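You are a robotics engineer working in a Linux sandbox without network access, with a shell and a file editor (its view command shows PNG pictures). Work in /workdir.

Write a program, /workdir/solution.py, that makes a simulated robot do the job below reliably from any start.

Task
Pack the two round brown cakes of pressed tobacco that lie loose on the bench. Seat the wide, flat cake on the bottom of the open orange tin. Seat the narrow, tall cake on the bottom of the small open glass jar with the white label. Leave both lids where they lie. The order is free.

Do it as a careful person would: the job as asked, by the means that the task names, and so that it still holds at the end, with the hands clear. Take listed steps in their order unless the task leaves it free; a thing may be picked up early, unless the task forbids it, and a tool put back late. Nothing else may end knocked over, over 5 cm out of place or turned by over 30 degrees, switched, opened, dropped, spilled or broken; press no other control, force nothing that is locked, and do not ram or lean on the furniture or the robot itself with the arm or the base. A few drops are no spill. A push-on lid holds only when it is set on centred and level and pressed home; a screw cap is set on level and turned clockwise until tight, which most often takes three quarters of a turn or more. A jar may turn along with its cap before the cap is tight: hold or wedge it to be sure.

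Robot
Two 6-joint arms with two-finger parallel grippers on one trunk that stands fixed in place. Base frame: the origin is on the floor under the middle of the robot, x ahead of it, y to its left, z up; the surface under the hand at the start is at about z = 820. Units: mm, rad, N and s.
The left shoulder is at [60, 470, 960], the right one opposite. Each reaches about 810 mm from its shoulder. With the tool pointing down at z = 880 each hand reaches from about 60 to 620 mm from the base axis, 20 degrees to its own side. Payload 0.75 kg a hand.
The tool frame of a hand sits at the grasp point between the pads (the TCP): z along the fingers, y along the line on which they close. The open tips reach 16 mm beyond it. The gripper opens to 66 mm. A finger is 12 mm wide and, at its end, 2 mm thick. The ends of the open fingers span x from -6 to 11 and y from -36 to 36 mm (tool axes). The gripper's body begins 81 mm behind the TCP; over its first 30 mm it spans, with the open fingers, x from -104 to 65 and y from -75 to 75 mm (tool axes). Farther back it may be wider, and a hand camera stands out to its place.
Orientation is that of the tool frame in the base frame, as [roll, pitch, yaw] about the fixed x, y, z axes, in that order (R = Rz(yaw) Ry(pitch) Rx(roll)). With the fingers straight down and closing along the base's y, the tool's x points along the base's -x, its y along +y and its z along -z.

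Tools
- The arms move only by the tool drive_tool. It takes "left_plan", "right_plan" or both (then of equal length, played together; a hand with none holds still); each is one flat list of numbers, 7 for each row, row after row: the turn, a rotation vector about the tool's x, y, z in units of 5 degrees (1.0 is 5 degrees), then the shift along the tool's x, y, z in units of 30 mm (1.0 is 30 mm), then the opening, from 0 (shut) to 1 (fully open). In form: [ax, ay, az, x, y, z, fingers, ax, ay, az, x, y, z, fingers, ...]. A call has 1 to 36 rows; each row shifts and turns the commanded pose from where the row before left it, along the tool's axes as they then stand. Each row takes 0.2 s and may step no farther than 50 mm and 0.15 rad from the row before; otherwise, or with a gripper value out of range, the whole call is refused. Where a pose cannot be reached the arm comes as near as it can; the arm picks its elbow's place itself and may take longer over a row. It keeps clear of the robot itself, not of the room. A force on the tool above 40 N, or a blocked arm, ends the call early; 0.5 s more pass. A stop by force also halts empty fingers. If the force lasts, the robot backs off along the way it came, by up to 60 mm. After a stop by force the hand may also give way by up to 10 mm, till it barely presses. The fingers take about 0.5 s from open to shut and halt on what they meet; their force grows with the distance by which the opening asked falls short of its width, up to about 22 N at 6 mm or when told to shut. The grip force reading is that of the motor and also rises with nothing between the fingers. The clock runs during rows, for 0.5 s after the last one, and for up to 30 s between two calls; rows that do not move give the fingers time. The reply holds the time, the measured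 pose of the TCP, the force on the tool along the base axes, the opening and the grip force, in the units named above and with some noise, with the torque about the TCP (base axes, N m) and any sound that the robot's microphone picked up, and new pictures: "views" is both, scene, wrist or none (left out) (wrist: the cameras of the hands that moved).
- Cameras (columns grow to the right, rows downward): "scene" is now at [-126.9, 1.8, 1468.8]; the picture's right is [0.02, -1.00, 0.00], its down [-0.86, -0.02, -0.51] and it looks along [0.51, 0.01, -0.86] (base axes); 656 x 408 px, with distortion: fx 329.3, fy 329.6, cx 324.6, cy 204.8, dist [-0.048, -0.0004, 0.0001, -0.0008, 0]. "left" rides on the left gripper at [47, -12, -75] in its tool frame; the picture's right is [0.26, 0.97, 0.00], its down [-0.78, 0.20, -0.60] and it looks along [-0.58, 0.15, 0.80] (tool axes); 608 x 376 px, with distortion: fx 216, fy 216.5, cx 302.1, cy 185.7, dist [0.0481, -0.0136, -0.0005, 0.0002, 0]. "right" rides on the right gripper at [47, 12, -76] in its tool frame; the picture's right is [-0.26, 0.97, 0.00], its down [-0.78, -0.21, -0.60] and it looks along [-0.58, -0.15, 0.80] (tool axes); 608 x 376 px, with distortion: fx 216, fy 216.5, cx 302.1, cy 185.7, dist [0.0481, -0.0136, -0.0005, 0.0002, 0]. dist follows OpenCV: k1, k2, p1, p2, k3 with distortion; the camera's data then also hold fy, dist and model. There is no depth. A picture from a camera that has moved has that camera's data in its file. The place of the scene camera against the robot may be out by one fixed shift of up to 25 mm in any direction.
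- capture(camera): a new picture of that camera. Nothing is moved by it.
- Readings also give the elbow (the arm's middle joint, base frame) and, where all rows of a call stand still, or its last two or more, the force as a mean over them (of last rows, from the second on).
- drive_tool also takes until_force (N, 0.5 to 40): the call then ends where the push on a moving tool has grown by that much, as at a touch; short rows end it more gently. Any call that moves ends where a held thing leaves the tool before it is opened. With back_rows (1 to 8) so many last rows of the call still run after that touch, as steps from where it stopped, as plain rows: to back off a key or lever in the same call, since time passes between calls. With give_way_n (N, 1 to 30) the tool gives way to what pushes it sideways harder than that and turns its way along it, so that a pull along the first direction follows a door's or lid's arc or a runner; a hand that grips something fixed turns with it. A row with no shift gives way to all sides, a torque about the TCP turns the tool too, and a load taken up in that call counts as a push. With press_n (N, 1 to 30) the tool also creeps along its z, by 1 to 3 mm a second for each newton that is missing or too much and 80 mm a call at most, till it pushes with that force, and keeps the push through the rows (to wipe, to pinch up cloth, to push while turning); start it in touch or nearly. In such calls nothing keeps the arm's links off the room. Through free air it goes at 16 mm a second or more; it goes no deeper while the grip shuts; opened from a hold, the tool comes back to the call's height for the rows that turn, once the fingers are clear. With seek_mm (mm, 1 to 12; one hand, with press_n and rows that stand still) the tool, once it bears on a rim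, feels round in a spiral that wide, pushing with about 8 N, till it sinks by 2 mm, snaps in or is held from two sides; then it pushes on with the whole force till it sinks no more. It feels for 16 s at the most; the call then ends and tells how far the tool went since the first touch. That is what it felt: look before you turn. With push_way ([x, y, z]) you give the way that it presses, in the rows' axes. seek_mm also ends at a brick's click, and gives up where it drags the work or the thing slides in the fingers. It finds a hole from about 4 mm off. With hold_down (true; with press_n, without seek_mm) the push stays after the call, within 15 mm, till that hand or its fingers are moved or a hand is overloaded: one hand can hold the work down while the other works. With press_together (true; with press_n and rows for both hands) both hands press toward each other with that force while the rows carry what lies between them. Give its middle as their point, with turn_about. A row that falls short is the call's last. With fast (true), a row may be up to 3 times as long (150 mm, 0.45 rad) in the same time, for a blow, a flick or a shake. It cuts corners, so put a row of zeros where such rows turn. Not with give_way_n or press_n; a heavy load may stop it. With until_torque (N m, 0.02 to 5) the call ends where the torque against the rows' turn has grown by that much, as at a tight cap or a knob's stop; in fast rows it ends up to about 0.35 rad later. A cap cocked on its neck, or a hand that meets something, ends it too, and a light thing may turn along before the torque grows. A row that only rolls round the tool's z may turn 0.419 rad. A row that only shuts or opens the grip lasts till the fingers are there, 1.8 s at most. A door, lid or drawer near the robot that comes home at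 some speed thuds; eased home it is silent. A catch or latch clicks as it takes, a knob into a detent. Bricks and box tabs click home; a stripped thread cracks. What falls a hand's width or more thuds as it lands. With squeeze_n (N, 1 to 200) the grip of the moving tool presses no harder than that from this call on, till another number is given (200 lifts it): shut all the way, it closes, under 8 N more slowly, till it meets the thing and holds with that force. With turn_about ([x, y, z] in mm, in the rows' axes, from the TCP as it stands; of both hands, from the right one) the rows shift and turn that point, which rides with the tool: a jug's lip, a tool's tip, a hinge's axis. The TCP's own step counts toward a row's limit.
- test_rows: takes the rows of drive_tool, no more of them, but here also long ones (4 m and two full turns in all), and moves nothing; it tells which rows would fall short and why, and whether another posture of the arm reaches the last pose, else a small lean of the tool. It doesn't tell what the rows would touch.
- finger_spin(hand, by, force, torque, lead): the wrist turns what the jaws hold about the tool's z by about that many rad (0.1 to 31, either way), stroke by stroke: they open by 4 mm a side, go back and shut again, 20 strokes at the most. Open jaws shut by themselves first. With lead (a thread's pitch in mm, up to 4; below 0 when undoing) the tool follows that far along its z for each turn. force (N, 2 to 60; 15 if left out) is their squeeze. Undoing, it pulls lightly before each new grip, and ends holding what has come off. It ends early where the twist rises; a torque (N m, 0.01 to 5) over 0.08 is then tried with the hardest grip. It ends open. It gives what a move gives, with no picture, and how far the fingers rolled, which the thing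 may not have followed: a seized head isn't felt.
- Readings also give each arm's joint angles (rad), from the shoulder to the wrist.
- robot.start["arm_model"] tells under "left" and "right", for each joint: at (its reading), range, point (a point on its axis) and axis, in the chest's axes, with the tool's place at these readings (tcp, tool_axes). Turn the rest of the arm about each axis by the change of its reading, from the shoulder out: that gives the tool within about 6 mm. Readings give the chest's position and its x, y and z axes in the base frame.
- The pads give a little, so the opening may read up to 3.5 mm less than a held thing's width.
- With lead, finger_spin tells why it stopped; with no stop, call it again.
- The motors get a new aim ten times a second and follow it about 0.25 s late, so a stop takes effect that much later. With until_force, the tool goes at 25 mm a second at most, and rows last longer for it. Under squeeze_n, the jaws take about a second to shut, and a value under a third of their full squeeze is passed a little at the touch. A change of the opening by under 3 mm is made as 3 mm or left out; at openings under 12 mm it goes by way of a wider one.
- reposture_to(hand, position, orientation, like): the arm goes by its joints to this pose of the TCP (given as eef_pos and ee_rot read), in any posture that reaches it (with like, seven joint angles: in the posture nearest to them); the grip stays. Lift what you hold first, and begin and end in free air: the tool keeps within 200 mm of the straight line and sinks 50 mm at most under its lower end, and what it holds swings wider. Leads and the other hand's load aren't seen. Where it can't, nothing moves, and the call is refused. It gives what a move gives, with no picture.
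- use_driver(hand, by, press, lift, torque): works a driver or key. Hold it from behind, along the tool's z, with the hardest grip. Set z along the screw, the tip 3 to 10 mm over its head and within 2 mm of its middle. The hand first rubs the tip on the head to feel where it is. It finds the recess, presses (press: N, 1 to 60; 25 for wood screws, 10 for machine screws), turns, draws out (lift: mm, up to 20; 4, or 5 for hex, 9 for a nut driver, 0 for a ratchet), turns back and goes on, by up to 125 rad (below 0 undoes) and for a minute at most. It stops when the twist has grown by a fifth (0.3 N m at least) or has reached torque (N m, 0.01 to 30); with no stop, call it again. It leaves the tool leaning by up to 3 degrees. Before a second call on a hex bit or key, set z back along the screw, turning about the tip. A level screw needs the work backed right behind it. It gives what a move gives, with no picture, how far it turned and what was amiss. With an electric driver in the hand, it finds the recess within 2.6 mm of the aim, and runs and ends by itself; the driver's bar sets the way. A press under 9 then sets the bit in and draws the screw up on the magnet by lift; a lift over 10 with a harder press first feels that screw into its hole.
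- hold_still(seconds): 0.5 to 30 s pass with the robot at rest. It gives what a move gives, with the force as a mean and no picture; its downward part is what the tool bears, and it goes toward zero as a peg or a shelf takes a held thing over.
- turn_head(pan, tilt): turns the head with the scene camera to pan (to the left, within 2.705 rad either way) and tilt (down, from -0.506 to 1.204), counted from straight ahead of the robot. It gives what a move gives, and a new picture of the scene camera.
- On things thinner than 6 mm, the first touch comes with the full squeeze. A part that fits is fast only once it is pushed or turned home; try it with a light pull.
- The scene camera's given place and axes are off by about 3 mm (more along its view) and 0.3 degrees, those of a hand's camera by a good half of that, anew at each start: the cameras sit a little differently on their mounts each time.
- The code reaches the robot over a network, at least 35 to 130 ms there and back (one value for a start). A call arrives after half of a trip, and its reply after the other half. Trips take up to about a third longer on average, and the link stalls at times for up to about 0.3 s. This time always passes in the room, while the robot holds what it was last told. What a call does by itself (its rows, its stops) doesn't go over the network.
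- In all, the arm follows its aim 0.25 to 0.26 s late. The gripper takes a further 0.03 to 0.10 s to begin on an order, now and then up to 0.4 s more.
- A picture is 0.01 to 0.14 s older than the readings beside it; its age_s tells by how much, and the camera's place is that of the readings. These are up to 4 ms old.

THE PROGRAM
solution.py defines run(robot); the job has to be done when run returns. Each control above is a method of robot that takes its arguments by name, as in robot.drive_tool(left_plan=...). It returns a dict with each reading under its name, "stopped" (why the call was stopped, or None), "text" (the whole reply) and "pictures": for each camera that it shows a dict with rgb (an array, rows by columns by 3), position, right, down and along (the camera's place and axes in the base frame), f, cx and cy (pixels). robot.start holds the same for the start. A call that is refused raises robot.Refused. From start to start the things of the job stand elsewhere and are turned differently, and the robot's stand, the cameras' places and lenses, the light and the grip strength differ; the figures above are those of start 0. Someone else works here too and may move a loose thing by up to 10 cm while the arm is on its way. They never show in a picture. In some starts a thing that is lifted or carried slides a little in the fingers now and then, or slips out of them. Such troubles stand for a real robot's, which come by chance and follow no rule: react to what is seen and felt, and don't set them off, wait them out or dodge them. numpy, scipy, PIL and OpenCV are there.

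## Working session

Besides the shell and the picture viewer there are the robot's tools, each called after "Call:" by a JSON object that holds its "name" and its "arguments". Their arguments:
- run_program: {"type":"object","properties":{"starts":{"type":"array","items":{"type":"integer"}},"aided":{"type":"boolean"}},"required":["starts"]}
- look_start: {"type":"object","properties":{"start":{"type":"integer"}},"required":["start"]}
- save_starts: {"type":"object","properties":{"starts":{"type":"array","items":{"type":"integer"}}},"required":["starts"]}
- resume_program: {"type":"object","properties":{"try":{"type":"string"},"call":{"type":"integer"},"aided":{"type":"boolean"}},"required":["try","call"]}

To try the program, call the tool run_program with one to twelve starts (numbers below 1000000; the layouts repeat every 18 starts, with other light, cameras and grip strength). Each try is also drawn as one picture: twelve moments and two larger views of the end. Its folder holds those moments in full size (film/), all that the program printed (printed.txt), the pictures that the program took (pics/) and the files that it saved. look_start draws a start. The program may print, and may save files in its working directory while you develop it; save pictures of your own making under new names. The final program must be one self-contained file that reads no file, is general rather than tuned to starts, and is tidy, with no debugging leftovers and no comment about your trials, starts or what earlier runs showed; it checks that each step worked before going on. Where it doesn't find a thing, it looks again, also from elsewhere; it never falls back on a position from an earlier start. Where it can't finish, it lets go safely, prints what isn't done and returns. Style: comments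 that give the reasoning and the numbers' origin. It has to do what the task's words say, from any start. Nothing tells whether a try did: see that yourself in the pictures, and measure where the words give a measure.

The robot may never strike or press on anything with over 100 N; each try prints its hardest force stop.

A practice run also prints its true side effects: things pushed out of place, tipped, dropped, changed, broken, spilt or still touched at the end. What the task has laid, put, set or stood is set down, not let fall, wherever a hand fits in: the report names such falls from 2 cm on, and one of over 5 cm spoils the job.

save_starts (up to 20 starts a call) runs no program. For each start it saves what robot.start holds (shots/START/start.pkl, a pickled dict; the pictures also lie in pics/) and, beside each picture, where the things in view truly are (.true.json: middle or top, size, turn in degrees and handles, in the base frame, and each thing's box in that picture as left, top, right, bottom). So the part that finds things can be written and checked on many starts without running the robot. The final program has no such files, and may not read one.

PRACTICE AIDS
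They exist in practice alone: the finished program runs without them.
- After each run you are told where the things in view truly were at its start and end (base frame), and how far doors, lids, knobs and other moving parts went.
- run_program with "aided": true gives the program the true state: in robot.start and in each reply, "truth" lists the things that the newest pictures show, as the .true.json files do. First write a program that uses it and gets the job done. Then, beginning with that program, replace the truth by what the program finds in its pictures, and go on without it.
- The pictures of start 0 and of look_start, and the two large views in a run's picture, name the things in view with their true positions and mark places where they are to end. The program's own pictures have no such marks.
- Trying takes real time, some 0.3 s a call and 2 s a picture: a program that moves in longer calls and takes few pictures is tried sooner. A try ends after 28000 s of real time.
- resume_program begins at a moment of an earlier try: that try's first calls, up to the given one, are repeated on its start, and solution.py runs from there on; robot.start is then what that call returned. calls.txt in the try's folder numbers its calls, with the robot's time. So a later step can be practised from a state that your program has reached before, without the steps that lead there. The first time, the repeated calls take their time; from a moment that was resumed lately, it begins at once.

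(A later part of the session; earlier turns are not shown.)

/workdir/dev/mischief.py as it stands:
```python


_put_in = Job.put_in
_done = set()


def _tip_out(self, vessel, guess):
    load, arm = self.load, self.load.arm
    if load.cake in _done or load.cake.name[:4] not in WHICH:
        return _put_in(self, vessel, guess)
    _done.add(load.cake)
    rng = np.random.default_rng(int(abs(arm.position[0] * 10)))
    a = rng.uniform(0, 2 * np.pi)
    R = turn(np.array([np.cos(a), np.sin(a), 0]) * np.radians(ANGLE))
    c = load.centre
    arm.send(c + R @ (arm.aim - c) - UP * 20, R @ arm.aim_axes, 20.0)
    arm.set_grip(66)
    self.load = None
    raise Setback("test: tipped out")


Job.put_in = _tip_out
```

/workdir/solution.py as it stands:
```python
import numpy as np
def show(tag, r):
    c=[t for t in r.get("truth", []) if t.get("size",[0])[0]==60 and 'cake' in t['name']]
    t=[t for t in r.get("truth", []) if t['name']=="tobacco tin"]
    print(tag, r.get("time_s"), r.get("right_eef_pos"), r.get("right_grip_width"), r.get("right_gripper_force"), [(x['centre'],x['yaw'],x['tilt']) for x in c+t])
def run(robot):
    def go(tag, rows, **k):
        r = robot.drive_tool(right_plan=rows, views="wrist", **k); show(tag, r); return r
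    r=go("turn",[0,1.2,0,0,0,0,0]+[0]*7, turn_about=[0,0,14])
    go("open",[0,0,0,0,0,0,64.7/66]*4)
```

```bash
cd /workdir; cat dev/build.sh; cat dev/mbuild.sh; wc -l dev/p*.py dev/wrap.py; ls runs | tail -30; cat dev/p1_vision.py
```

```text
cd /workdir
cat dev/p1_vision.py dev/p2_arm.py dev/p3_job.py | grep -v '# DBG$' > dev/sol.py
cat dev/p1_vision.py dev/p2_arm.py dev/p3_job.py dev/wrap.py > solution.py
python3 -B -c "import solution"; cd dev; python3 -B -c "import sol"
sh /workdir/dev/build.sh; cat /workdir/dev/mischief.py >> /workdir/solution.py; echo "WHICH='$1'; ANGLE=$2" >> /workdir/solution.py
  304 dev/p1_old.py
  344 dev/p1_vision.py
  141 dev/p2_arm.py
  113 dev/p2_old.py
  484 dev/p3_job.py
   96 dev/p3_old.py
   27 dev/peers.py
   12 dev/pics.py
   50 dev/wrap.py
 1571 total
006_start12
006_start16
006_start3
007_start1
007_start16
007_start2
007_start3
007_start4
007_start6
008_start1
008_start10
008_start11
008_start7
008_start8
008_start9
009_start11
010_start11
011_start11
012_start11
013_start103
013_start104
013_start105
013_start106
013_start107
013_start116
014_start108
014_start109
014_start110
014_start111
015_start116
from collections import namedtuple
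from itertools import product

import cv2
import numpy as np
from scipy.spatial.transform import Rotation

BENCH = 820.0                       # height of the bench top
UP = np.array([0.0, 0.0, 1.0])
AREA = (190.0, 600.0, -520.0, 540.0)  # x and y span of the bench within reach

Cake = namedtuple("Cake", "name radius height depth")
Vessel = namedtuple("Vessel", "name inner outer band rim neck body play orange")
FLAT = Cake("flat cake", 29.1, 24.0, 11.0)
TALL = Cake("tall cake", 18.45, 45.0, 14.0)
TIN = Vessel("tin", 38.3, 40.3, 0.5, 903.0, 0.0, 46.0, 2.5, True)
JAR = Vessel("jar", 24.6, 27.6, 3.0, 894.0, 14.0, 33.0, 1.3, False)

Sighting = namedtuple("Sighting", "centre axis quality seen")


def unit(v):
    return v / np.linalg.norm(v, axis=-1, keepdims=True)


def length(vector):
    return float(np.linalg.norm(vector))


def turn(vector):
    return Rotation.from_rotvec(vector).as_matrix()


def across(axis):
    """Two unit vectors square to the axis and to each other."""
    a = unit(np.cross(axis, [1.0, 0, 0] if abs(axis[0]) < 0.8 else [0, 1.0, 0]))
    return a, np.cross(axis, a)


def circle(centre, axis, radius, count=72):
    a, b = across(axis)
    angle = np.linspace(0, 2 * np.pi, count, endpoint=False)[:, None]
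    return centre + radius * (np.cos(angle) * a + np.sin(angle) * b)


def ramp(value, low, high):
    return np.clip((value - low) / (high - low), 0, 1)


class View:
    """A picture with its camera's pose, and its colours relative to the bench's."""

    def __init__(self, picture, position=None, axes=None, fingers=()):
        self.rgb = picture["rgb"].astype(np.float32)
        self.size = self.rgb.shape[:2]
        self.focal = np.array([picture["f"], picture.get("fy", picture["f"])])
        self.middle = np.array([picture["cx"], picture["cy"]])
        self.dist = np.array(picture.get("dist", np.zeros(5)), float)
        self.position = np.array(picture["position"], float) if position is None else position
        self.axes = camera_axes(picture) if axes is None else axes
        self.free = np.ones(self.size, np.float32)
        for finger in fingers:
            self.hide(finger)
        self.rate_colours()

    def project(self, points):
        local = (points - self.position) @ self.axes
        depth = np.maximum(local[..., 2], 1.0)
        x, y = local[..., 0] / depth, local[..., 1] / depth
        k1, k2, p1, p2, k3 = self.dist
        r2 = np.minimum(x * x + y * y, 3.2)   # the lens model holds only within the picture
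        gain = 1 + r2 * (k1 + r2 * (k2 + r2 * k3))
        bent = np.stack([x * gain + 2 * p1 * x * y + p2 * (r2 + 2 * x * x),
                         y * gain + 2 * p2 * x * y + p1 * (r2 + 2 * y * y)], -1)
        return bent * self.focal + self.middle

    def on_level(self, pixel, z):
        """The point at height z that a pixel shows."""
        matrix = np.array([[self.focal[0], 0, self.middle[0]], [0, self.focal[1], self.middle[1]], [0, 0, 1]])
        flat = cv2.undistortPoints(np.array(pixel, float).reshape(1, 1, 2), matrix, self.dist).ravel()
        ray = self.axes @ np.append(flat, 1.0)
        return self.position + ray * (z - self.position[2]) / min(ray[2], -1e-3)

    def sample(self, image, pixels):
        grid = pixels.astype(np.float32).reshape(pixels.shape[0], -1, 2)
        values = cv2.remap(image, grid[..., 0], grid[..., 1], cv2.INTER_LINEAR)
        return values.reshape(pixels.shape[:-1] + image.shape[2:])

    def cover(self, points):
        """Mask of the pixels that the convex body with these corners covers."""
        mask = np.zeros(self.size, np.uint8)
        pixels = np.clip(self.project(points), -3000, 3000)
        cv2.fillConvexPoly(mask, cv2.convexHull(np.round(pixels * 8).astype(np.int32)), 1, shift=3)
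        return mask > 0

    def hide(self, points):
        self.free[self.cover(points)] = 0

    def rate_colours(self):
        """Light and colour cast vary, so colours are taken as ratios to the bench's wood."""
        soft = cv2.GaussianBlur(self.rgb, (0, 0), 0.8) + 4   # +4 calms the grain in dark places
        pixels = self.project(level_grid(AREA, BENCH, 6.0))
        colours = self.sample(soft, pixels)[self.sample(self.free, pixels) > 0.99]
        wood = colours[(colours[:, 0] > 1.2 * colours[:, 2]) & (colours[:, 0] < 1.45 * colours[:, 1])
                       & (colours[:, 0] > colours[:, 1]) & (colours[:, 0] > 60)]
        ratio = np.log(soft / np.median(wood if len(wood) > 20 else soft.reshape(-1, 3), axis=0))
        red = ratio[..., 0] - ratio[..., 1]
        self.brown = (ramp(red, 0.06, 0.16) * ramp(ratio[..., 0], -0.05, -0.2)
                      * ramp(red, 0.6, 0.5)).astype(np.float32)
        self.orange = (ramp(red, 0.2, 0.3) * ramp(ratio[..., 0], -0.7, -0.4)).astype(np.float32)
        self.wood = ((np.abs(red) < 0.09) & (np.abs(ratio[..., 2] - ratio[..., 0]) < 0.2)).astype(np.float32)
        self.blue = (self.rgb[..., 2] / np.median(soft[..., 2] / np.exp(ratio[..., 2]))).astype(np.float32)


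def camera_axes(picture):
    u, _, v = np.linalg.svd(np.array([picture["right"], picture["down"], picture["along"]], float).T)
    return u @ v


def level_grid(area, z, step):
    x, y = np.meshgrid(np.arange(area[0], area[1], step), np.arange(area[2], area[3], step), indexing="ij")
    return np.stack([x, y, np.full(x.shape, z)], -1)


def cake_corners(cake, centre, axis, margin=0.0):
    half = axis * (cake.height / 2 - 1.2 + margin)
    return np.vstack([circle(centre + half, axis, cake.radius + margin),
                      circle(centre - half, axis, cake.radius + margin)])


def peak(score, offsets):
    """Place (to a fraction of a step) and height of each row's highest value."""
    best = np.clip(np.argmax(score, 1), 1, score.shape[1] - 2)
    rows = np.arange(len(score))
    before, top, after = score[rows, best - 1], score[rows, best], score[rows, best + 1]
    fine = np.clip(0.5 * (before - after) / np.minimum(before - 2 * top + after, -1e-9), -1, 1)
    return offsets[best] + fine * (offsets[1] - offsets[0]), top


def cake_edges(view, cake, centre, axis, reach):
    """Points of the cake's expected outline, and how far out from each the picture has it."""
    corners = cake_corners(cake, centre, axis)
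    hull = cv2.convexHull(view.project(corners).astype(np.float32), returnPoints=False).ravel()
    loop = corners[np.append(hull, hull[0])]
    way = np.append(0, np.cumsum(np.linalg.norm(np.diff(view.project(loop), axis=0), axis=1)))
    points = np.stack([np.interp(np.linspace(0, way[-1], 96, endpoint=False), way, c) for c in loop.T], 1)
    pixels = view.project(points)
    along = np.roll(pixels, -1, 0) - np.roll(pixels, 1, 0)
    normals = unit(np.stack([along[:, 1], -along[:, 0]], 1))
    normals *= np.sign(np.sum(normals * (pixels - pixels.mean(0))))
    offsets = np.arange(-reach, reach + 0.1, 0.5)

    def at(image, extra):
        return view.sample(image, pixels[:, None] + normals[:, None] * (offsets + extra)[:, None])

    step = np.linalg.norm(at(view.rgb, 0.9) - at(view.rgb, -0.9), axis=-1)
    shift, height = peak(step * at(view.brown, -3.0) * (1 - at(view.brown, 2.5)), offsets)
    seen = view.sample(view.free, pixels[:, None] + normals[:, None] * np.array([-2.0, 3.0])[:, None]).min(1) > 0.99
    return points, normals, shift, ramp(height, 4, 16) * seen, seen


def rim_edges(view, vessel, centre, axis, reach):
    """Points of the pale lip's expected middle line, and how far out from each the picture has it."""
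    def ring(radius, depth):
        return view.project(circle(centre - axis * depth, axis, radius, 96))

    points = circle(centre - axis * vessel.band / 2, axis, (vessel.inner + vessel.outer) / 2, 96)
    pixels = view.project(points)
    along = np.roll(pixels, -1, 0) - np.roll(pixels, 1, 0)
    normals = unit(np.stack([along[:, 1], -along[:, 0]], 1))
    normals *= np.sign(np.sum(normals * (pixels - pixels.mean(0))))
    inner, outer = ([np.sum((ring(radius, depth) - pixels) * normals, 1) for depth in (0, vessel.band)]
                    for radius in (vessel.inner, vessel.outer))
    inner, outer = np.minimum(np.min(inner, 0), -1.0), np.maximum(np.max(outer, 0), 1.0)
    offsets = np.arange(-reach, reach + 0.1, 0.5)

    def at(image, extra):
        return view.sample(image, pixels[:, None] + normals[:, None] * (offsets + extra[:, None])[..., None])

    rise = at(view.blue, inner + 1) - at(view.blue, inner - 1)
    fall = at(view.blue, outer - 1) - at(view.blue, outer + 1)
    shift, height = peak(np.sqrt(np.maximum(rise, 0) * np.maximum(fall, 0)), offsets)
    ends = np.stack([inner - 2, outer + 2], 1)
    seen = view.sample(view.free, pixels[:, None] + normals[:, None] * ends[..., None]).min(1) > 0.99
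    return points, normals, shift, ramp(height, 0.04, 0.16) * seen, seen


def fit(view, edges, thing, centre, axis, reach, z_slack, tilt_slack=0.0):
    """Move a thing's model till its outline lies on the picture's edges.

    reach is the first search width in pixels. z_slack (mm) and tilt_slack (rad) say how far
    height and axis may be off the guess; they hold the fit where the outline says little.
    """
    z_guess, axis_guess = centre[2], axis
    tilt = np.zeros(2)
    a, b = across(axis)
    stiffness = np.array([0, 0, 1 / z_slack] + [1 / max(tilt_slack, 1e-6)] * 2) ** 2
    for width in np.maximum(reach * np.array([1, 0.7, 0.5, 0.3, 0, 0, 0]), 2.0):
        points, normals, shift, weight, seen = edges(view, thing, centre, axis, width)
        pixels = view.project(points)
        moves = list(np.eye(3) * 0.1) + [0.001 * np.cross(w, points - centre) for w in (a, b)]
        slope = np.stack([np.sum((view.project(points + m) - pixels) * normals, 1) for m in moves], 1)
        slope /= [0.1, 0.1, 0.1, 0.001, 0.001]
        off_guess = np.r_[0, 0, centre[2] - z_guess, tilt]
        change = np.zeros(5)
        for scale in np.maximum(width * np.array([1, 0.5, 0.25, 0.25]), 0.6):
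            trust = weight / (1 + ((shift - slope @ change) / scale) ** 2) ** 2
            change = np.linalg.solve((slope.T * trust) @ slope + np.diag(stiffness + 1e-3),
                                     (slope.T * trust) @ shift - stiffness * off_guess)
        centre, tilt = centre + change[:3], tilt + change[3:]
        axis = turn(a * tilt[0] + b * tilt[1]) @ axis_guess
    agree = (weight > 0.3) & (np.abs(shift - slope @ change) < 1.2)
    return Sighting(centre, axis, agree.sum() / max(seen.sum(), 1), seen.mean())


def overlap(view, cake, sighting):
    """Share that the cake's model and the brown pixels round it have in common."""
    free = view.free > 0
    model = view.cover(cake_corners(cake, sighting.centre, sighting.axis)) & free
    brown = (view.brown > 0.5) & free & view.cover(cake_corners(cake, sighting.centre, sighting.axis, 10.0))
    return (model & brown).sum() / max((model | brown).sum(), 1)


def rest_height(cake, axis):
    """Height of a cake's middle over its lowest point."""
    return cake.height / 2 * abs(axis[2]) + cake.radius * np.hypot(axis[0], axis[1])


def find_cakes(view, z_slack, tilt_slack=0.0, floor=BENCH):
    """Each brown patch on the bench that has a cake's outline, as (score, cake, sighting), best first."""
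    mask = cv2.morphologyEx(((view.brown > 0.5) * view.free).astype(np.uint8), cv2.MORPH_OPEN, np.ones((3, 3)))
    _, _, stats, middles = cv2.connectedComponentsWithStats(mask)
    lying = [turn(UP * angle)[:, 0] for angle in np.arange(0, np.pi, np.pi / 6)]
    found = []
    for area, middle in zip(stats[1:, cv2.CC_STAT_AREA], middles[1:]):
        guesses = []
        for cake, axis in product((FLAT, TALL), [UP] + lying):
            centre = view.on_level(middle, floor + rest_height(cake, axis))
            if area < 40 or not (AREA[0] < centre[0] < AREA[1] and AREA[2] < centre[1] < AREA[3]):
                continue
            expected = view.cover(cake_corners(cake, centre, axis)).sum()
            if 0.5 * expected < area < 1.5 * expected:
                sighting = fit(view, cake_edges, cake, centre, axis, 0.25 * np.sqrt(expected), z_slack,
                               tilt_slack if axis is UP else 0.15)
                score = overlap(view, cake, sighting) * sighting.quality
                guesses.append((score if axis is UP else score - 0.05, cake, sighting))
        if guesses:
            found.append(max(guesses, key=lambda guess: guess[0]))
    return sorted(found, key=lambda guess: -guess[0])


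def find_vessels(view, vessel, z_slack, area=AREA):
    """All pale rings of this vessel's size, best first."""
    step = 1.5
    grid = level_grid(area, vessel.rim, step)
    pixels = view.project(grid)
    from_above = cv2.GaussianBlur(view.sample(view.blue, pixels), (0, 0), 0.6)
    ridges = cv2.morphologyEx(from_above, cv2.MORPH_TOPHAT, cv2.getStructuringElement(cv2.MORPH_ELLIPSE, (7, 7)))
    ridges = (ramp(ridges, 0.05, 0.3) * view.sample(view.free, pixels)).astype(np.float32)
    distance = step * np.hypot(*np.mgrid[-38:39, -38:39])
    spread = z_slack / (view.position[2] - vessel.rim)
    score = np.zeros_like(ridges)
    for scale in (1 - spread, 1, 1 + spread):
        off = np.abs(distance - scale * (vessel.inner + vessel.outer) / 2)
        on, beside = off < 1.6, (off > 4) & (off < 8)
        score = np.maximum(score, cv2.filter2D(ridges, -1, on / on.sum() - beside / beside.sum(),
                                               borderType=cv2.BORDER_CONSTANT))
    found = []
    for _ in range(4):
        i, j = np.unravel_index(np.argmax(score), score.shape)
        strength = score[i, j]
        if strength < 0.12:
            break
        score[max(i - 8, 0):i + 9, max(j - 8, 0):j + 9] = 0
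        reach = 5.0 * view.focal[0] / np.linalg.norm(grid[i, j] - view.position)
        sighting = fit(view, rim_edges, vessel, grid[i, j], UP, reach, z_slack)
        found.append((strength, sighting, orange_share(view, vessel, sighting.centre)))
    return found


def find_mouth(view, vessel, z_slack, area=AREA):
    """The best ring that has this vessel's size and wall, or None."""
    found = [(strength * s.quality, s) for strength, s, orange in find_vessels(view, vessel, z_slack, area)
             if s.quality > 0.5 and s.seen > 0.3 and (orange > 0.05) == vessel.orange]
    score, sighting = max(found, key=lambda f: f[0], default=(0, None))
    return sighting if score > 0.12 else None


def follow_mouth(view, vessel, last):
    """The mouth's middle, if its ring or the near half of it lies within 35 mm of this place."""
    def merit(sighting):
        return sighting.quality * min(sighting.seen, 0.4)

    best = fit(view, rim_edges, vessel, last, UP, 6.0, 20.0)
    if merit(best) < 0.33:
        around = (last[0] - 90, last[0] + 90, last[1] - 90, last[1] + 90)
        guesses = [last, *circle(last, UP, 6.0, 6), *circle(last, UP, 12.0, 10),
                   *(ring.centre for _, ring, _ in find_vessels(view, vessel, 10.0, around))]
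        best = max([best] + [fit(view, rim_edges, vessel, guess, UP, 4.0, 20.0) for guess in guesses], key=merit)
    dbg("mouth", best.centre, best.centre - last, best.quality, best.seen)  # DBG
    good = best.quality > 0.55 and best.seen > 0.25 and length(best.centre - last) < 35
    return best.centre if good else None


def orange_share(view, vessel, mouth):
    """Share of orange on the wall below a mouth."""
    wall = view.cover(np.vstack([circle(mouth - UP * depth, UP, vessel.outer + 5) for depth in (15, 80)]))
    wall &= ~view.cover(circle(mouth, UP, vessel.outer)) & (view.free > 0)
    return float(view.orange[wall].mean()) if wall.any() else 0.0


def finger_bodies(opening):
    """Corners (tool frame) of two wedges that hold the fingers with a small margin."""
    section = ((18.0, -3.2, 8.4, 3.0), (-50.0, -15.0, 27.0, 34.0))
    return [np.array([[x, side * (opening / 2 + y), z] for z, far, near, thick in section
                      for x in (far, near) for y in (-0.5, thick)]) for side in (-1, 1)]


def finger_edges(view, opening, centre, _axis, reach):
    """Points on the fingertips' expected outline (tool frame), and how far out the picture has it."""
    points, normals = [], []
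    for side in (-1, 1):
        near = centre + [7.6, side * (opening / 2 + 0.5), 17.2]
        far = near - [10.0, 0, 0]
        lines = ((near, far - near, np.linspace(0.2, 0.8, 10)),
                 (near + [0, side * 2.25, 0], np.array([0.21, side * 0.41, -1]), np.linspace(3, 25, 12)),
                 (far, np.array([-0.18, 0, -1]), np.linspace(3, 25, 12)))
        inside = view.project(centre + [2.6, side * (opening / 2 + 3), 0])
        for start, way, steps in lines:
            line = start + steps[:, None] * way
            pixels = view.project(line)
            along = unit(view.project(line + 0.1 * way) - pixels)
            normal = np.stack([along[:, 1], -along[:, 0]], 1)
            points.append(line)
            normals.append(normal * np.sign(np.sum(normal * (pixels - inside))))
    points, normals = np.vstack(points), np.vstack(normals)
    pixels, grey = view.project(points), view.rgb.mean(-1)
    offsets = np.arange(-reach, reach + 0.1, 0.5)

    def at(extra):
        return view.sample(grey, pixels[:, None] + normals[:, None] * (offsets + extra)[:, None])

    shift, height = peak((at(0.9) - at(-0.9)) * ramp(at(-2.5), 95, 75), offsets)
    return points, normals, shift, ramp(height, 10, 30), np.ones(len(points), bool)
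```

```bash
cd /workdir; cat dev/p2_arm.py
```

```text
TIP = np.array([2.6, 0.0, 16.0])
OPEN = 66.0
DOWN = np.diag([-1.0, 1.0, -1.0])


class Setback(Exception):
    """A step did not work out; the job is taken up again from a fresh look."""


def about_z(angle):
    return turn(UP * angle)


def tool_axes(heading, lean):
    return about_z(heading) @ turn([0, -lean, 0]) @ DOWN


def level(vector):
    return vector * [1, 1, 0]


def swing(source, target):
    """The least turn that takes one direction into another."""
    return Rotation.align_vectors([target], [source])[0].as_matrix()


class Arm:
    def __init__(self, robot, side):
        self.robot, self.side = robot, side
        model = robot.start["arm_model"][side]
        joints = np.array(model["point"])
        self.shoulder = joints[1] + robot.start["chest position"]
        self.span = length(joints[3] - joints[1]) + length(joints[5] - joints[3])
        self.hand = length(np.array(model["tcp"]) - joints[5])
        self.skew = np.eye(3)
        self.grip = OPEN
        self.read(robot.start)
        self.aim, self.aim_axes = self.position, self.read_axes
        picture = robot.start["pictures"][side]
        self.camera = self.read_axes.T @ (picture["position"] - self.position)
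        self.camera_axes = self.read_axes.T @ camera_axes(picture)
        self.tips_found = False

    def read(self, reply):
        self.reply = reply
        self.position = np.array(reply[self.side + "_eef_pos"], float)
        self.read_axes = Rotation.from_euler("xyz", reply[self.side + "_ee_rot"]).as_matrix()
        self.opening = reply[self.side + "_grip_width"]

    def bearing(self, point):
        return np.arctan2(point[1] - self.shoulder[1], point[0] - self.shoulder[0])

    def skew_at(self, point):
        waist = about_z(self.bearing(point))
        return waist @ self.skew @ waist.T

    @property
    def axes(self):
        return self.skew_at(self.position) @ self.read_axes

    @property
    def tips(self):
        return self.position + self.axes @ TIP

    def could_be_vertical(self, axis):
        return (self.skew_at(self.position).T @ axis)[2] > np.cos(np.radians(9))

    def learn_vertical(self, sighting):
        """Take a standing thing's axis as the vertical; gives the sighting as it is then."""
        fix, waist = swing(sighting.axis, UP), about_z(self.bearing(self.position))
        self.skew = waist.T @ fix @ waist @ self.skew
        return sighting._replace(centre=self.position + fix @ (sighting.centre - self.position), axis=UP)

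    def spare_reach(self, position, axes):
        return self.span - length(position - self.hand * axes[:, 2] - self.shoulder)

    def send(self, aim, aim_axes, step, look=False, wait=1, **options):
        shift = aim - self.aim
        twist = Rotation.from_matrix(self.aim_axes.T @ aim_axes).as_rotvec()
        count = int(np.clip(np.ceil(max(length(shift) / step, length(twist) / 0.12)), 1, 36 - wait))
        plan = []
        for i in range(count):
            axes = self.aim_axes @ turn(twist * i / count)
            plan += [*(twist / count / np.radians(5)), *(axes.T @ shift / count / 30), self.grip / OPEN]
        plan += [0, 0, 0, 0, 0, 0, self.grip / OPEN] * wait
        if look:
            options["views"] = "wrist"
        self.read(self.robot.drive_tool(**{self.side + "_plan": [float(v) for v in plan]}, **options))
        self.aim, self.aim_axes = aim, aim_axes
        if self.reply["stopped"]:
            self.aim, self.aim_axes = self.position, self.read_axes
            raise Setback(f"{self.side} arm stopped: {self.reply['stopped']}")

    def spin(self, position, axes):
        """The hand's turn about the vertical, counted from facing away from the shoulder."""
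        return (np.arctan2(-axes[0, 1], axes[1, 1]) - self.bearing(position) + np.pi) % (2 * np.pi) - np.pi

    def travel(self, position, axes, step=30.0, **options):
        roll = self.spin(position, axes) - self.spin(self.aim, self.aim_axes)
        if abs(roll) > 2:
            half = about_z((roll + self.bearing(position) - self.bearing(self.aim)) / 2)
            self.send((self.aim + position) / 2, half @ self.aim_axes, step, wait=0)
        self.send(position, self.skew_at(position).T @ axes, step, **options)

    def creep(self, position, axes, step=12.0, **options):
        sideways = about_z(self.bearing(position))[:, 1]
        lag = self.aim - self.position
        wanted = (position - self.position) @ sideways
        if abs(wanted) > 0.5:
            play = 0.003 * length(level(position - self.shoulder))
            lag = lag + sideways * (np.sign(wanted) * max(play, np.sign(wanted) * lag @ sideways) - lag @ sideways)
        aim_axes = self.skew_at(position).T @ axes @ self.read_axes.T @ self.aim_axes
        self.send(position + lag, aim_axes, step, **options)

    def rise(self, height, **options):
        """Straight up till the fingertips are at this height."""
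        if self.tips[2] < height:
            self.send(self.aim + UP * (height - self.tips[2]), self.aim_axes, 20.0, **options)

    def set_grip(self, opening, **options):
        self.grip = float(np.clip(opening, 0, OPEN))
        self.send(self.aim, self.aim_axes, 1.0, wait=3, **options)

    def picture(self):
        if self.side not in self.reply.get("pictures", {}):
            self.reply = {**self.reply, "pictures": self.robot.capture(camera=self.side)["pictures"]}
        return self.reply["pictures"][self.side]

    def view(self):
        axes = self.axes
        return View(self.picture(), self.position + axes @ self.camera, axes @ self.camera_axes,
                    [self.position + body @ axes.T for body in finger_bodies(self.opening)])

    def find_fingertips(self):
        view = View(self.picture(), self.camera, self.camera_axes)
        tips = fit(view, finger_edges, self.opening, np.zeros(3), UP, 8.0, 3.0)
        dbg("tips", tips.centre, tips.quality)  # DBG
        if tips.quality > 0.6 and length(tips.centre) < 7:
            self.camera, self.tips_found = self.camera - tips.centre, True
```

```bash
cd /workdir; sed -n 1,330p dev/p3_job.py
```

```text
SQUEEZE = 6.0
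CARRY = 935.0
HOVER = 120.0
SPARE = 20.0
LEAN_LIMITS = np.radians([-40, 55])
ATTEMPTS = 10
SPHERE = np.vstack([circle(np.zeros(3), axis, 1.0, 16) for axis in np.eye(3)])


class Survey:
    """What the looks at the bench have shown."""

    def __init__(self):
        self.places, self.views = {}, {}

    def search(self, views, wanted):
        for view in views:
            self.views.setdefault(None, view)
            for vessel in {TIN, JAR} - set(self.places):
                mouth = find_mouth(view, vessel, 3.0)
                if mouth:
                    self.places[vessel] = mouth.centre
            for score, cake, sighting in find_cakes(view, 3.0):
                if score > 0.5 and cake not in self.places and not self.in_vessel(sighting.centre):
                    self.places[cake], self.views[cake] = sighting.centre, view
            dbg("survey", {k.name: v.round().tolist() for k, v in self.places.items()})  # DBG
            if wanted <= set(self.places):
                return True
        return False

    def in_vessel(self, point):
        return any(length(level(point - self.places[v])) < v.body for v in (TIN, JAR) if v in self.places)

    def obstacles(self, cake=None):
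        """Points on the highest surface that the picture allows for all things but this cake."""
        view = self.views.get(cake, self.views[None])
        taken = cv2.morphologyEx(1 - cv2.medianBlur(view.wood, 3), cv2.MORPH_CLOSE, np.ones((5, 5)))
        if cake in self.places:
            taken[view.cover(self.places[cake] + 36.0 * SPHERE)] = 0
        grid = level_grid(AREA, BENCH, 5.0)
        tops, rising = grid.copy(), np.ones(grid.shape[:2], bool)
        for height in np.arange(0, 110, 6):
            rising &= view.sample(1 - taken, view.project(grid + UP * height)) < 0.5
            tops[rising, 2] += 6
        for vessel in {TIN, JAR} & set(self.places):
            under = np.linalg.norm(level(grid - self.places[vessel]), axis=-1) < vessel.body
            tops[under, 2] = vessel.rim + vessel.neck
        return tops[tops[..., 2] > BENCH]


def hand_points(arm, opening):
    """Points on the outside of fingers, body and camera, in the tool frame."""
    fingers = [low + share * (high - low) for body in finger_bodies(opening)
               for low, high in zip(body[:4], body[4:]) for share in np.linspace(0, 1.4, 8)]
    body = [level_grid((-104, 66, -75, 76), z, 21.0).reshape(-1, 3) for z in (-81.0, -120.0, -160.0)]
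    return np.vstack([fingers, *body, arm.camera + 22.0 * SPHERE])


def clearance(points, obstacles):
    """Least level distance (up to 25 mm) from the points to anything that reaches their height."""
    points = points[points[:, 2] < obstacles[:, 2].max(initial=0) + 8]
    if len(points) == 0:
        return 25.0
    low, high = points.min(0) - 25, points.max(0) + 25
    near = obstacles[((obstacles > low) & (obstacles < high))[:, :2].all(1)]
    distance = np.linalg.norm(points[:, None, :2] - near[:, :2], axis=-1)
    return float(distance[near[:, 2] > points[:, None, 2] - 8].min(initial=25.0))


def least_lean(arm, tips):
    """The least outward lean with which the fingertips get to this point, or None."""
    for lean in np.radians(np.arange(0, 37, 3)):
        axes = tool_axes(arm.bearing(tips), lean)
        if arm.spare_reach(tips - axes @ TIP, axes) > SPARE + 40 * (1 - lean / np.radians(36)):
            return lean
    return None


def grip_opening(cake):
    return min(2 * cake.radius + 16, OPEN)


def grip_point(cake, sighting):
    axis = sighting.axis
    return sighting.centre + axis * axis[2] * (cake.height / 2 - cake.depth) - UP * 6 * (1 - axis[2] ** 2)


def next_gap(gap, lined_up):
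    """Next height over a narrow place, or None when it is time to go in."""
    if gap > 22:
        return max(gap - 25, 15)
    if lined_up:
        return 4 if gap > 8 else None
    return gap - 3 if gap > 5.5 else 35


def upright_lean(direction):
    """The tool's lean at which an axis, given in the tool frame, is vertical."""
    return (np.arctan2(-direction[0], -direction[2]) + np.pi / 2) % np.pi - np.pi / 2


class Load:
    """A cake in a hand, with its pose in the tool frame."""

    def __init__(self, arm, cake, sighting):
        self.arm, self.cake, self.width = arm, cake, arm.opening
        self.offset = arm.axes.T @ (sighting.centre - arm.position)
        self.direction = self.seeming = arm.axes.T @ sighting.axis
        self.seeming = arm.axes.T @ self.find(arm.view()).axis

    @property
    def centre(self):
        return self.arm.position + self.arm.axes @ self.offset

    @property
    def axis(self):
        return self.arm.axes @ self.direction

    def is_held(self):
        return abs(self.arm.opening - self.width) < 5

    def find(self, view):
        """The cake between the fingers; it may have slid along them or swung about the pads."""
        if not self.is_held():
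            raise Setback(f"the {self.cake.name} has left the fingers")
        arm, best = self.arm, None
        for slide, tilt in product((0, 5, -5, 10, -10), (0, 0.25, -0.25)):
            twist = turn(arm.axes[:, 1] * tilt)
            guess = arm.tips + twist @ (self.centre - arm.tips) - UP * slide
            sighting = fit(view, cake_edges, self.cake, guess, twist @ arm.axes @ self.seeming, 8.0, 20.0, 0.15)
            if best is None or sighting.quality > best.quality + 0.1:
                best = sighting
            if best.quality > 0.75:
                break
        dbg("held", arm.axes.T @ (best.centre - arm.position), np.degrees((arm.axes.T @ best.axis - self.seeming)[:2]), best.quality, arm.opening)  # DBG
        return best

    def swung(self, sighting):
        return length(self.arm.axes.T @ sighting.axis - self.seeming)

    def look(self):
        """Take up the cake's pose anew; gives the hand's view with the cake blanked out."""
        arm, view = self.arm, self.arm.view()
        sighting = self.find(view)
        if sighting.quality < 0.55:
            raise Setback(f"the {self.cake.name} is not seen clearly between the fingers")
        self.offset = arm.axes.T @ (sighting.centre - arm.position)
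        if self.swung(sighting) > np.radians(7):
            dbg("SWUNG")  # DBG
            seen = arm.axes.T @ sighting.axis
            self.direction, self.seeming = swing(self.seeming, seen) @ self.direction, seen
        view.hide(cake_corners(self.cake, self.centre, self.axis, 1.0))
        return view

    def is_caught(self, view):
        """Whether something has pushed the cake up or over since the last look."""
        sighting = self.find(view)
        return sighting.quality > 0.75 and (sighting.centre[2] - self.centre[2] > 3.5
                                            or self.swung(sighting) > np.radians(9))

    def axes_for(self, heading):
        """Tool axes with this heading that bring the cake upright, as far as the hand may lean."""
        axes = tool_axes(heading, np.clip(upright_lean(self.direction), *LEAN_LIMITS))
        axis = axes @ self.direction
        return swing(axis * np.sign(axis[2]), UP) @ axes if abs(axis[2]) > 0.99 else axes


class Job:
    def __init__(self, robot):
        self.robot = robot
        self.arms = [Arm(robot, side) for side in ("left", "right")]
        self.load = None
        self.shift = np.zeros(3)
        self.brought = set()

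    def park(self, arm):
        spot = np.array([300.0, np.sign(arm.shoulder[1]) * 300, 1100.0])
        if length(arm.aim - spot) > 1:
            arm.rise(CARRY + 30)
            arm.grip = OPEN
            arm.travel(spot, tool_axes(arm.bearing(spot), 0.0))

    def head_views(self):
        for pan, tilt in ((0.0, 0.9), (0.4, 1.0), (-0.4, 1.0)):
            yield View(self.robot.turn_head(pan=pan, tilt=tilt)["pictures"]["scene"])

    def hand_views(self):
        for arm in self.arms:
            for x, y in ((230, 330), (400, 330), (420, 130), (260, 30)):
                spot = np.array([x, np.sign(arm.shoulder[1]) * y, 1030.0])
                arm.travel(spot, tool_axes(arm.bearing(spot), np.radians(-5)), look=True)
                yield arm.view()
            self.park(arm)

    def take_arm(self, *points):
        """The arm that has the shortest way to the farthest of the points; the other one makes room."""
        arm, other = sorted(self.arms, key=lambda a: max(length(level(p - a.shoulder)) for p in points))
        self.park(other)
        return arm

    def hover(self, arm, cake, guess):
        """Look at the cake from above with the hand's camera."""
        lean = least_lean(arm, guess + UP * HOVER / 2)
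        if lean is None:
            raise Setback(f"the {cake.name} is out of reach")
        axes = tool_axes(arm.bearing(guess), lean)
        arm.grip = OPEN
        arm.travel(guess - axes @ TIP - axes[:, 2] * (HOVER + cake.height / 2), axes, look=True)
        if not arm.tips_found:
            arm.find_fingertips()
        found = find_cakes(arm.view(), 10.0, 0.1, guess[2] - cake.height / 2)
        dbg("hover", [(round(float(o), 2), c.name, s.centre - guess, s.axis) for o, c, s in found[:3]])  # DBG
        for score, kind, sighting in found:
            if kind is cake and score > 0.45 and length(level(sighting.centre - guess)) < 50:
                return self.follow(arm, cake, sighting)
        raise Setback(f"the {cake.name} is no longer where it was")

    def follow(self, arm, cake, last):
        sighting = fit(arm.view(), cake_edges, cake, last.centre, last.axis, 10.0, 20.0, 0.1)
        if sighting.quality < 0.6:
            dbg("lost", sighting)  # DBG
            raise Setback(f"the {cake.name} is no longer where it was")
        return sighting

    def best_grasp(self, arm, cake, sighting, obstacles, options):
        """Of (cost, tool axes) options, the one within reach that keeps clearest of other things."""
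        tips, points = grip_point(cake, sighting), hand_points(arm, grip_opening(cake))
        rated = []
        for cost, axes in options:
            position, spin = tips - axes @ TIP, abs(arm.spin(tips, axes))
            if spin < 2.7 and all(arm.spare_reach(position - axes[:, 2] * back, axes) > SPARE for back in (0, 80)):
                rated.append((clearance(position + points @ axes.T, obstacles) - cost - 4 * spin, axes))
        if not rated:
            raise Setback(f"the {cake.name} is out of reach")
        score, axes = max(rated, key=lambda option: option[0])
        dbg("grasp", round(score), "lean", np.degrees(upright_lean(axes[2])), "spin", np.degrees(arm.spin(tips, axes)))  # DBG
        return axes

    def pick(self, arm, cake, sighting, axes, standing):
        """Close in on the cake along the fingers, looking after each step, and lift it."""
        def pose(back):
            return grip_point(cake, sighting) - axes @ TIP - axes[:, 2] * back, axes

        arm.grip = grip_opening(cake)
        arm.travel(*pose(80), look=True)
        tolerance = (arm.grip / 2 - cake.radius) / 2.5
        for _ in range(25):
            sighting = self.follow(arm, cake, sighting)
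            if standing and arm.tips[2] > sighting.centre[2] + cake.height / 2 + 22:
                sighting = self.follow(arm, cake, arm.learn_vertical(sighting))
            miss = axes.T @ (arm.tips - grip_point(cake, sighting))
            dbg("near", miss, np.degrees(sighting.axis[:2]), sighting.quality)  # DBG
            if miss[2] > -2 and abs(miss[0]) < 4:
                break
            gap = -miss[2] - cake.depth
            gap = next_gap(gap, abs(miss[1]) < tolerance and abs(miss[0]) < 2.5) if gap > -2 else None
            arm.creep(*pose(0 if gap is None else gap + cake.depth), look=True)
            if arm.position[2] - arm.aim[2] > 22:
                raise Setback(f"something is in the fingers' way to the {cake.name}")
        else:
            raise Setback(f"the fingers did not get round the {cake.name}")
        arm.set_grip(0, squeeze_n=SQUEEZE, look=True)
        if abs(arm.opening - 2 * cake.radius) > 4:
            raise Setback(f"the fingers closed to {arm.opening} mm, which is not the {cake.name}")
        self.load = Load(arm, cake, sighting._replace(axis=UP) if standing else sighting)
        self.load.look()
        arm.rise(CARRY + cake.height, look=True)
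        self.load.look()

    def pose_over(self, vessel, mouth, gap):
        """Hand pose with the cake's bottom so far over the lip; higher up it is drawn back along the fingers."""
        load, arm = self.load, self.load.arm
        axes = load.axes_for(arm.bearing(mouth))
        centre = mouth + UP * (vessel.neck + gap + load.cake.height / 2) - level(axes[:, 2]) * max(gap - 15, 0)
        position = centre - axes @ load.offset
        if arm.spare_reach(position, axes) < 4:
            raise Setback(f"the {vessel.name} is out of reach with this hold")
        return position, axes

    def lower_in(self, vessel, mouth):
        """Line the cake up and lower it till the fingertips are just over the lip; None if the mouth is gone."""
        load, arm, cake = self.load, self.load.arm, self.load.cake
        arm.rise(CARRY + cake.height - cake.depth - 10)
        arm.travel(*self.pose_over(vessel, mouth, CARRY - mouth[2] - vessel.neck), step=20.0, look=True)
        inside, gap = False, 0.0
        for _ in range(40):
            if inside:
                view = arm.view()
                caught = gap > -8 and load.is_caught(view)
                view.hide(cake_corners(cake, load.centre, load.axis, 1.0))
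                ring = follow_mouth(view, vessel, mouth)
                mouth = ring if ring is not None and length(ring - mouth) < 4 else mouth
            else:
                caught, mouth = False, follow_mouth(load.look(), vessel, mouth)
                if mouth is None:
                    return None
            gap = load.centre[2] - cake.height / 2 - mouth[2] - vessel.neck
            miss = length(level(load.centre - mouth))
            left = arm.tips[2] - 5 * abs(arm.axes[2, 0]) - (mouth[2] + vessel.neck + 1.5)
            dbg("over", "in" if inside else "", gap, left, (load.centre - mouth)[:2], arm.aim[2] - arm.position[2], caught, "tilt", np.degrees(load.axis[:2]), true(arm, cake, vessel))  # DBG
            if caught or arm.position[2] - arm.aim[2] > 22 or (inside and gap > -3 and miss > 2 * vessel.play):
                dbg("BACK OUT")  # DBG
                goal, inside = 35, False
            elif inside and left < 1.2:
                return mouth
            elif inside:
                goal = gap - (left if left < 8 else min(left - 5, 14))
            else:
                goal = next_gap(gap, miss < vessel.play)
                if goal is None:
                    goal, inside = -5, True
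            if goal > gap:
                arm.rise(arm.tips[2] + goal - gap + 5, look=True)
            else:
                arm.creep(*self.pose_over(vessel, mouth, goal), step=8.0, look=True)
        raise Setback(f"the {cake.name} does not go into the {vessel.name}")

    def let_go(self):
        load, arm = self.load, self.load.arm
        for _ in range(3):
            arm.set_grip(load.width + 7)
            dbg("released", arm.opening)  # DBG
            if arm.opening > load.width + 5:
                break
            arm.set_grip(0)
            arm.rise(arm.tips[2] + 10)
        self.load = None
        arm.rise(CARRY + 15)
```

```bash
cd /workdir; sed -n '331,$p' dev/p3_job.py
```

```text
    def put_in(self, vessel, guess):
        """Carry the held cake to the vessel and leave it in there; gives the mouth's place."""
        self.brought.add(self.load.cake)
        for _ in range(3):
            mouth = self.lower_in(vessel, guess)
            if mouth is not None:
                self.let_go()
                return mouth
            print(f"the {vessel.name} is no longer where it was")
            survey = Survey()
            if not survey.search(self.head_views(), {vessel}):
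                break
            guess = survey.places[vessel] + self.shift
        raise Setback(f"the {vessel.name} was not found under the {self.load.cake.name}")

    def look_into(self, arm, cake, vessel, mouth):
        """Look down into the vessel: whether the cake is seated, and its place if it is in or on the mouth."""
        ray = arm.camera + 160 * unit(np.array([-0.25, 0, 1]))
        for spin in np.radians([0, 60, 110, 160]):
            axes = tool_axes(arm.bearing(mouth) + spin * np.sign(arm.shoulder[1]), np.radians(-10))
            position = mouth + UP * vessel.neck - axes @ ray
            if arm.spare_reach(position, axes) > SPARE:
                break
        arm.grip = OPEN
        arm.travel(position, axes, look=True)
        view = arm.view()
        ring = follow_mouth(view, vessel, mouth)
        seat = (mouth if ring is None else ring) - UP * (vessel.rim - BENCH - 4 - cake.height / 2)
        best = max((fit(view, cake_edges, cake, guess, UP, 5.0, 20.0)
                    for guess in np.vstack([seat, circle(seat, UP, 10.0, 6)])), key=lambda s: s.quality)
        dbg("peer", np.degrees(spin), best.quality, best.centre - seat, true(arm, cake, vessel))  # DBG
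        if best.quality > 0.6 and abs(best.centre[2] - seat[2]) < 10:
            return True, best.centre
        for floor in (BENCH + 4, vessel.rim - 10):
            found = find_cakes(view, 20.0, 0.1, floor)
            dbg("peer", np.degrees(spin), [(round(float(o), 2), c.name, s.centre - seat, s.axis) for o, c, s in found[:2]])  # DBG
            for score, kind, sighting in found:
                off = sighting.centre - seat
                if kind is cake and score > 0.3 and length(level(off)) < vessel.body - 5:
                    return False, sighting.centre
        return False, None

    def set_down(self, wish):
        """Stand the held cake on a bare part of the bench, as near to the wished place as there is room."""
        load, arm, cake = self.load, self.load.arm, self.load.cake
        arm.rise(CARRY + cake.height)
        survey = Survey()
        survey.search(self.head_views(), set())
        obstacles = survey.obstacles() + self.shift
        points = np.vstack([hand_points(arm, grip_opening(cake)),
                            cake_corners(cake, load.offset, load.direction, 15.0)])
        spins = np.radians([0, 45, -45, 90, -90] if upright_lean(load.direction) < 0.5 else [60, -60, 90, -90])
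        spots = level_grid((260, 480, -400, 420), BENCH, 20.0).reshape(-1, 3)
        best = (-1.0, None, None)
        for spot, spin in product(spots[np.argsort(np.linalg.norm(level(spots - wish), axis=1))], spins):
            axes = load.axes_for(arm.bearing(spot) + spin)
            position = spot + UP * rest_height(cake, axes @ load.direction) - axes @ load.offset
            if arm.spare_reach(position + UP * (CARRY - BENCH), axes) > SPARE:
                best = max(best, (clearance(position + points @ axes.T, obstacles), position, axes), key=lambda b: b[0])
                if best[0] > 20:
                    break
        room, position, axes = best
        dbg("set down", room, position, np.degrees(upright_lean(axes[2])), np.degrees(arm.spin(position, axes)))  # DBG
        arm.travel(position + UP * (CARRY - BENCH + 20), axes, step=20.0)
        arm.travel(position + UP * 35, axes, step=20.0)
        for gap in (15, 4, -2):
            arm.creep(position + UP * gap, axes, step=6.0, look=True)
        arm.set_grip(grip_opening(cake), look=True)
        self.load = None
        arm.travel(arm.aim - axes[:, 2] * 40 + UP * 15, axes, step=15.0, look=True)

    def move_aside(self, arm, cake, sighting, obstacles, wish):
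        """Take a cake in whatever pose it is and stand it upright on the bench."""
        if abs(sighting.axis[2]) > 0.94:
            headings = arm.bearing(sighting.centre) + np.radians(np.arange(-90, 91, 15))
        else:
            headings = np.arctan2(sighting.axis[1], sighting.axis[0]) + np.array([0, np.pi])
        options = []
        for heading, lean in product(headings, np.radians(np.arange(-40, 41, 10))):
            axes = tool_axes(heading, lean)
            needed = upright_lean(axes.T @ sighting.axis)
            options.append((40 * abs(needed - np.clip(needed, *LEAN_LIMITS)) + 10 * abs(lean), axes))
        self.pick(arm, cake, sighting, self.best_grasp(arm, cake, sighting, obstacles, options), standing=False)
        self.set_down(wish)

    def attempt(self, cake, vessel):
        """One go at packing a cake; True once it is seen seated."""
        survey = Survey()
        if not survey.search(self.head_views(), {vessel}) and not survey.search(self.hand_views(), {vessel}):
            raise Setback(f"the {vessel.name} is not to be seen")
        guess = None
        if cake in self.brought:
            mouth = survey.places[vessel] + self.shift
            seated, guess = self.look_into(self.take_arm(mouth), cake, vessel, mouth)
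            if seated:
                return True
            if guess is None:
                self.brought.remove(cake)
            elif guess[2] + cake.height / 2 < vessel.rim + vessel.neck + cake.depth:
                raise Setback(f"the {cake.name} is askew in the {vessel.name}, too deep for the fingers")
        if guess is None:
            if cake not in survey.places:
                self.withdraw()
                if not survey.search(self.head_views(), {cake}) and not survey.search(self.hand_views(), {cake}):
                    raise Setback(f"the {cake.name} is not to be seen")
            guess = survey.places[cake] + self.shift
        arm = self.take_arm(guess, survey.places[vessel])
        if least_lean(arm, guess + UP * HOVER / 2) is None:
            arm = self.take_arm(guess)
        sighting = self.hover(arm, cake, guess)
        standing = arm.could_be_vertical(sighting.axis) and sighting.centre[2] < BENCH + cake.height / 2 + 12
        if standing:
            for _ in range(2):
                sighting = self.follow(arm, cake, arm.learn_vertical(sighting))
            self.shift = self.shift + level(sighting.centre - guess)
        mouth = survey.places[vessel] + self.shift
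        obstacles = survey.obstacles(cake) + self.shift
        lean = least_lean(arm, mouth + UP * (vessel.neck + cake.height + 5))
        if not standing or lean is None:
            self.move_aside(arm, cake, sighting, obstacles, mouth if lean is None else sighting.centre)
            return False
        options = [(50 * more, tool_axes(arm.bearing(sighting.centre) + spin, lean + more))
                   for spin, more in product(np.radians(np.arange(-90, 91, 15)), (0, 0.1, 0.2, 0.4))]
        self.pick(arm, cake, sighting, self.best_grasp(arm, cake, sighting, obstacles, options), standing=True)
        return self.look_into(arm, cake, vessel, self.put_in(vessel, mouth))[0]

    def withdraw(self):
        """Put down what is held and take both hands out of the way."""
        if self.load and self.load.is_held():
            self.set_down(self.load.centre)
        self.load = None
        for arm in self.arms:
            if arm.grip == 0:
                arm.set_grip(arm.opening + 7)
            self.park(arm)

    def pack(self, cake, vessel):
        for _ in range(ATTEMPTS):
            try:
                self.withdraw()
                if self.attempt(cake, vessel):
                    return True
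            except (Setback, self.robot.Refused) as setback:
                print(setback)
        return False


def run(robot):
    job = Job(robot)
    for cake, vessel in ((FLAT, TIN), (TALL, JAR)):
        if not job.pack(cake, vessel):
            print(f"Not done: the {cake.name} is not seated in the {vessel.name}.")
    job.withdraw()
```

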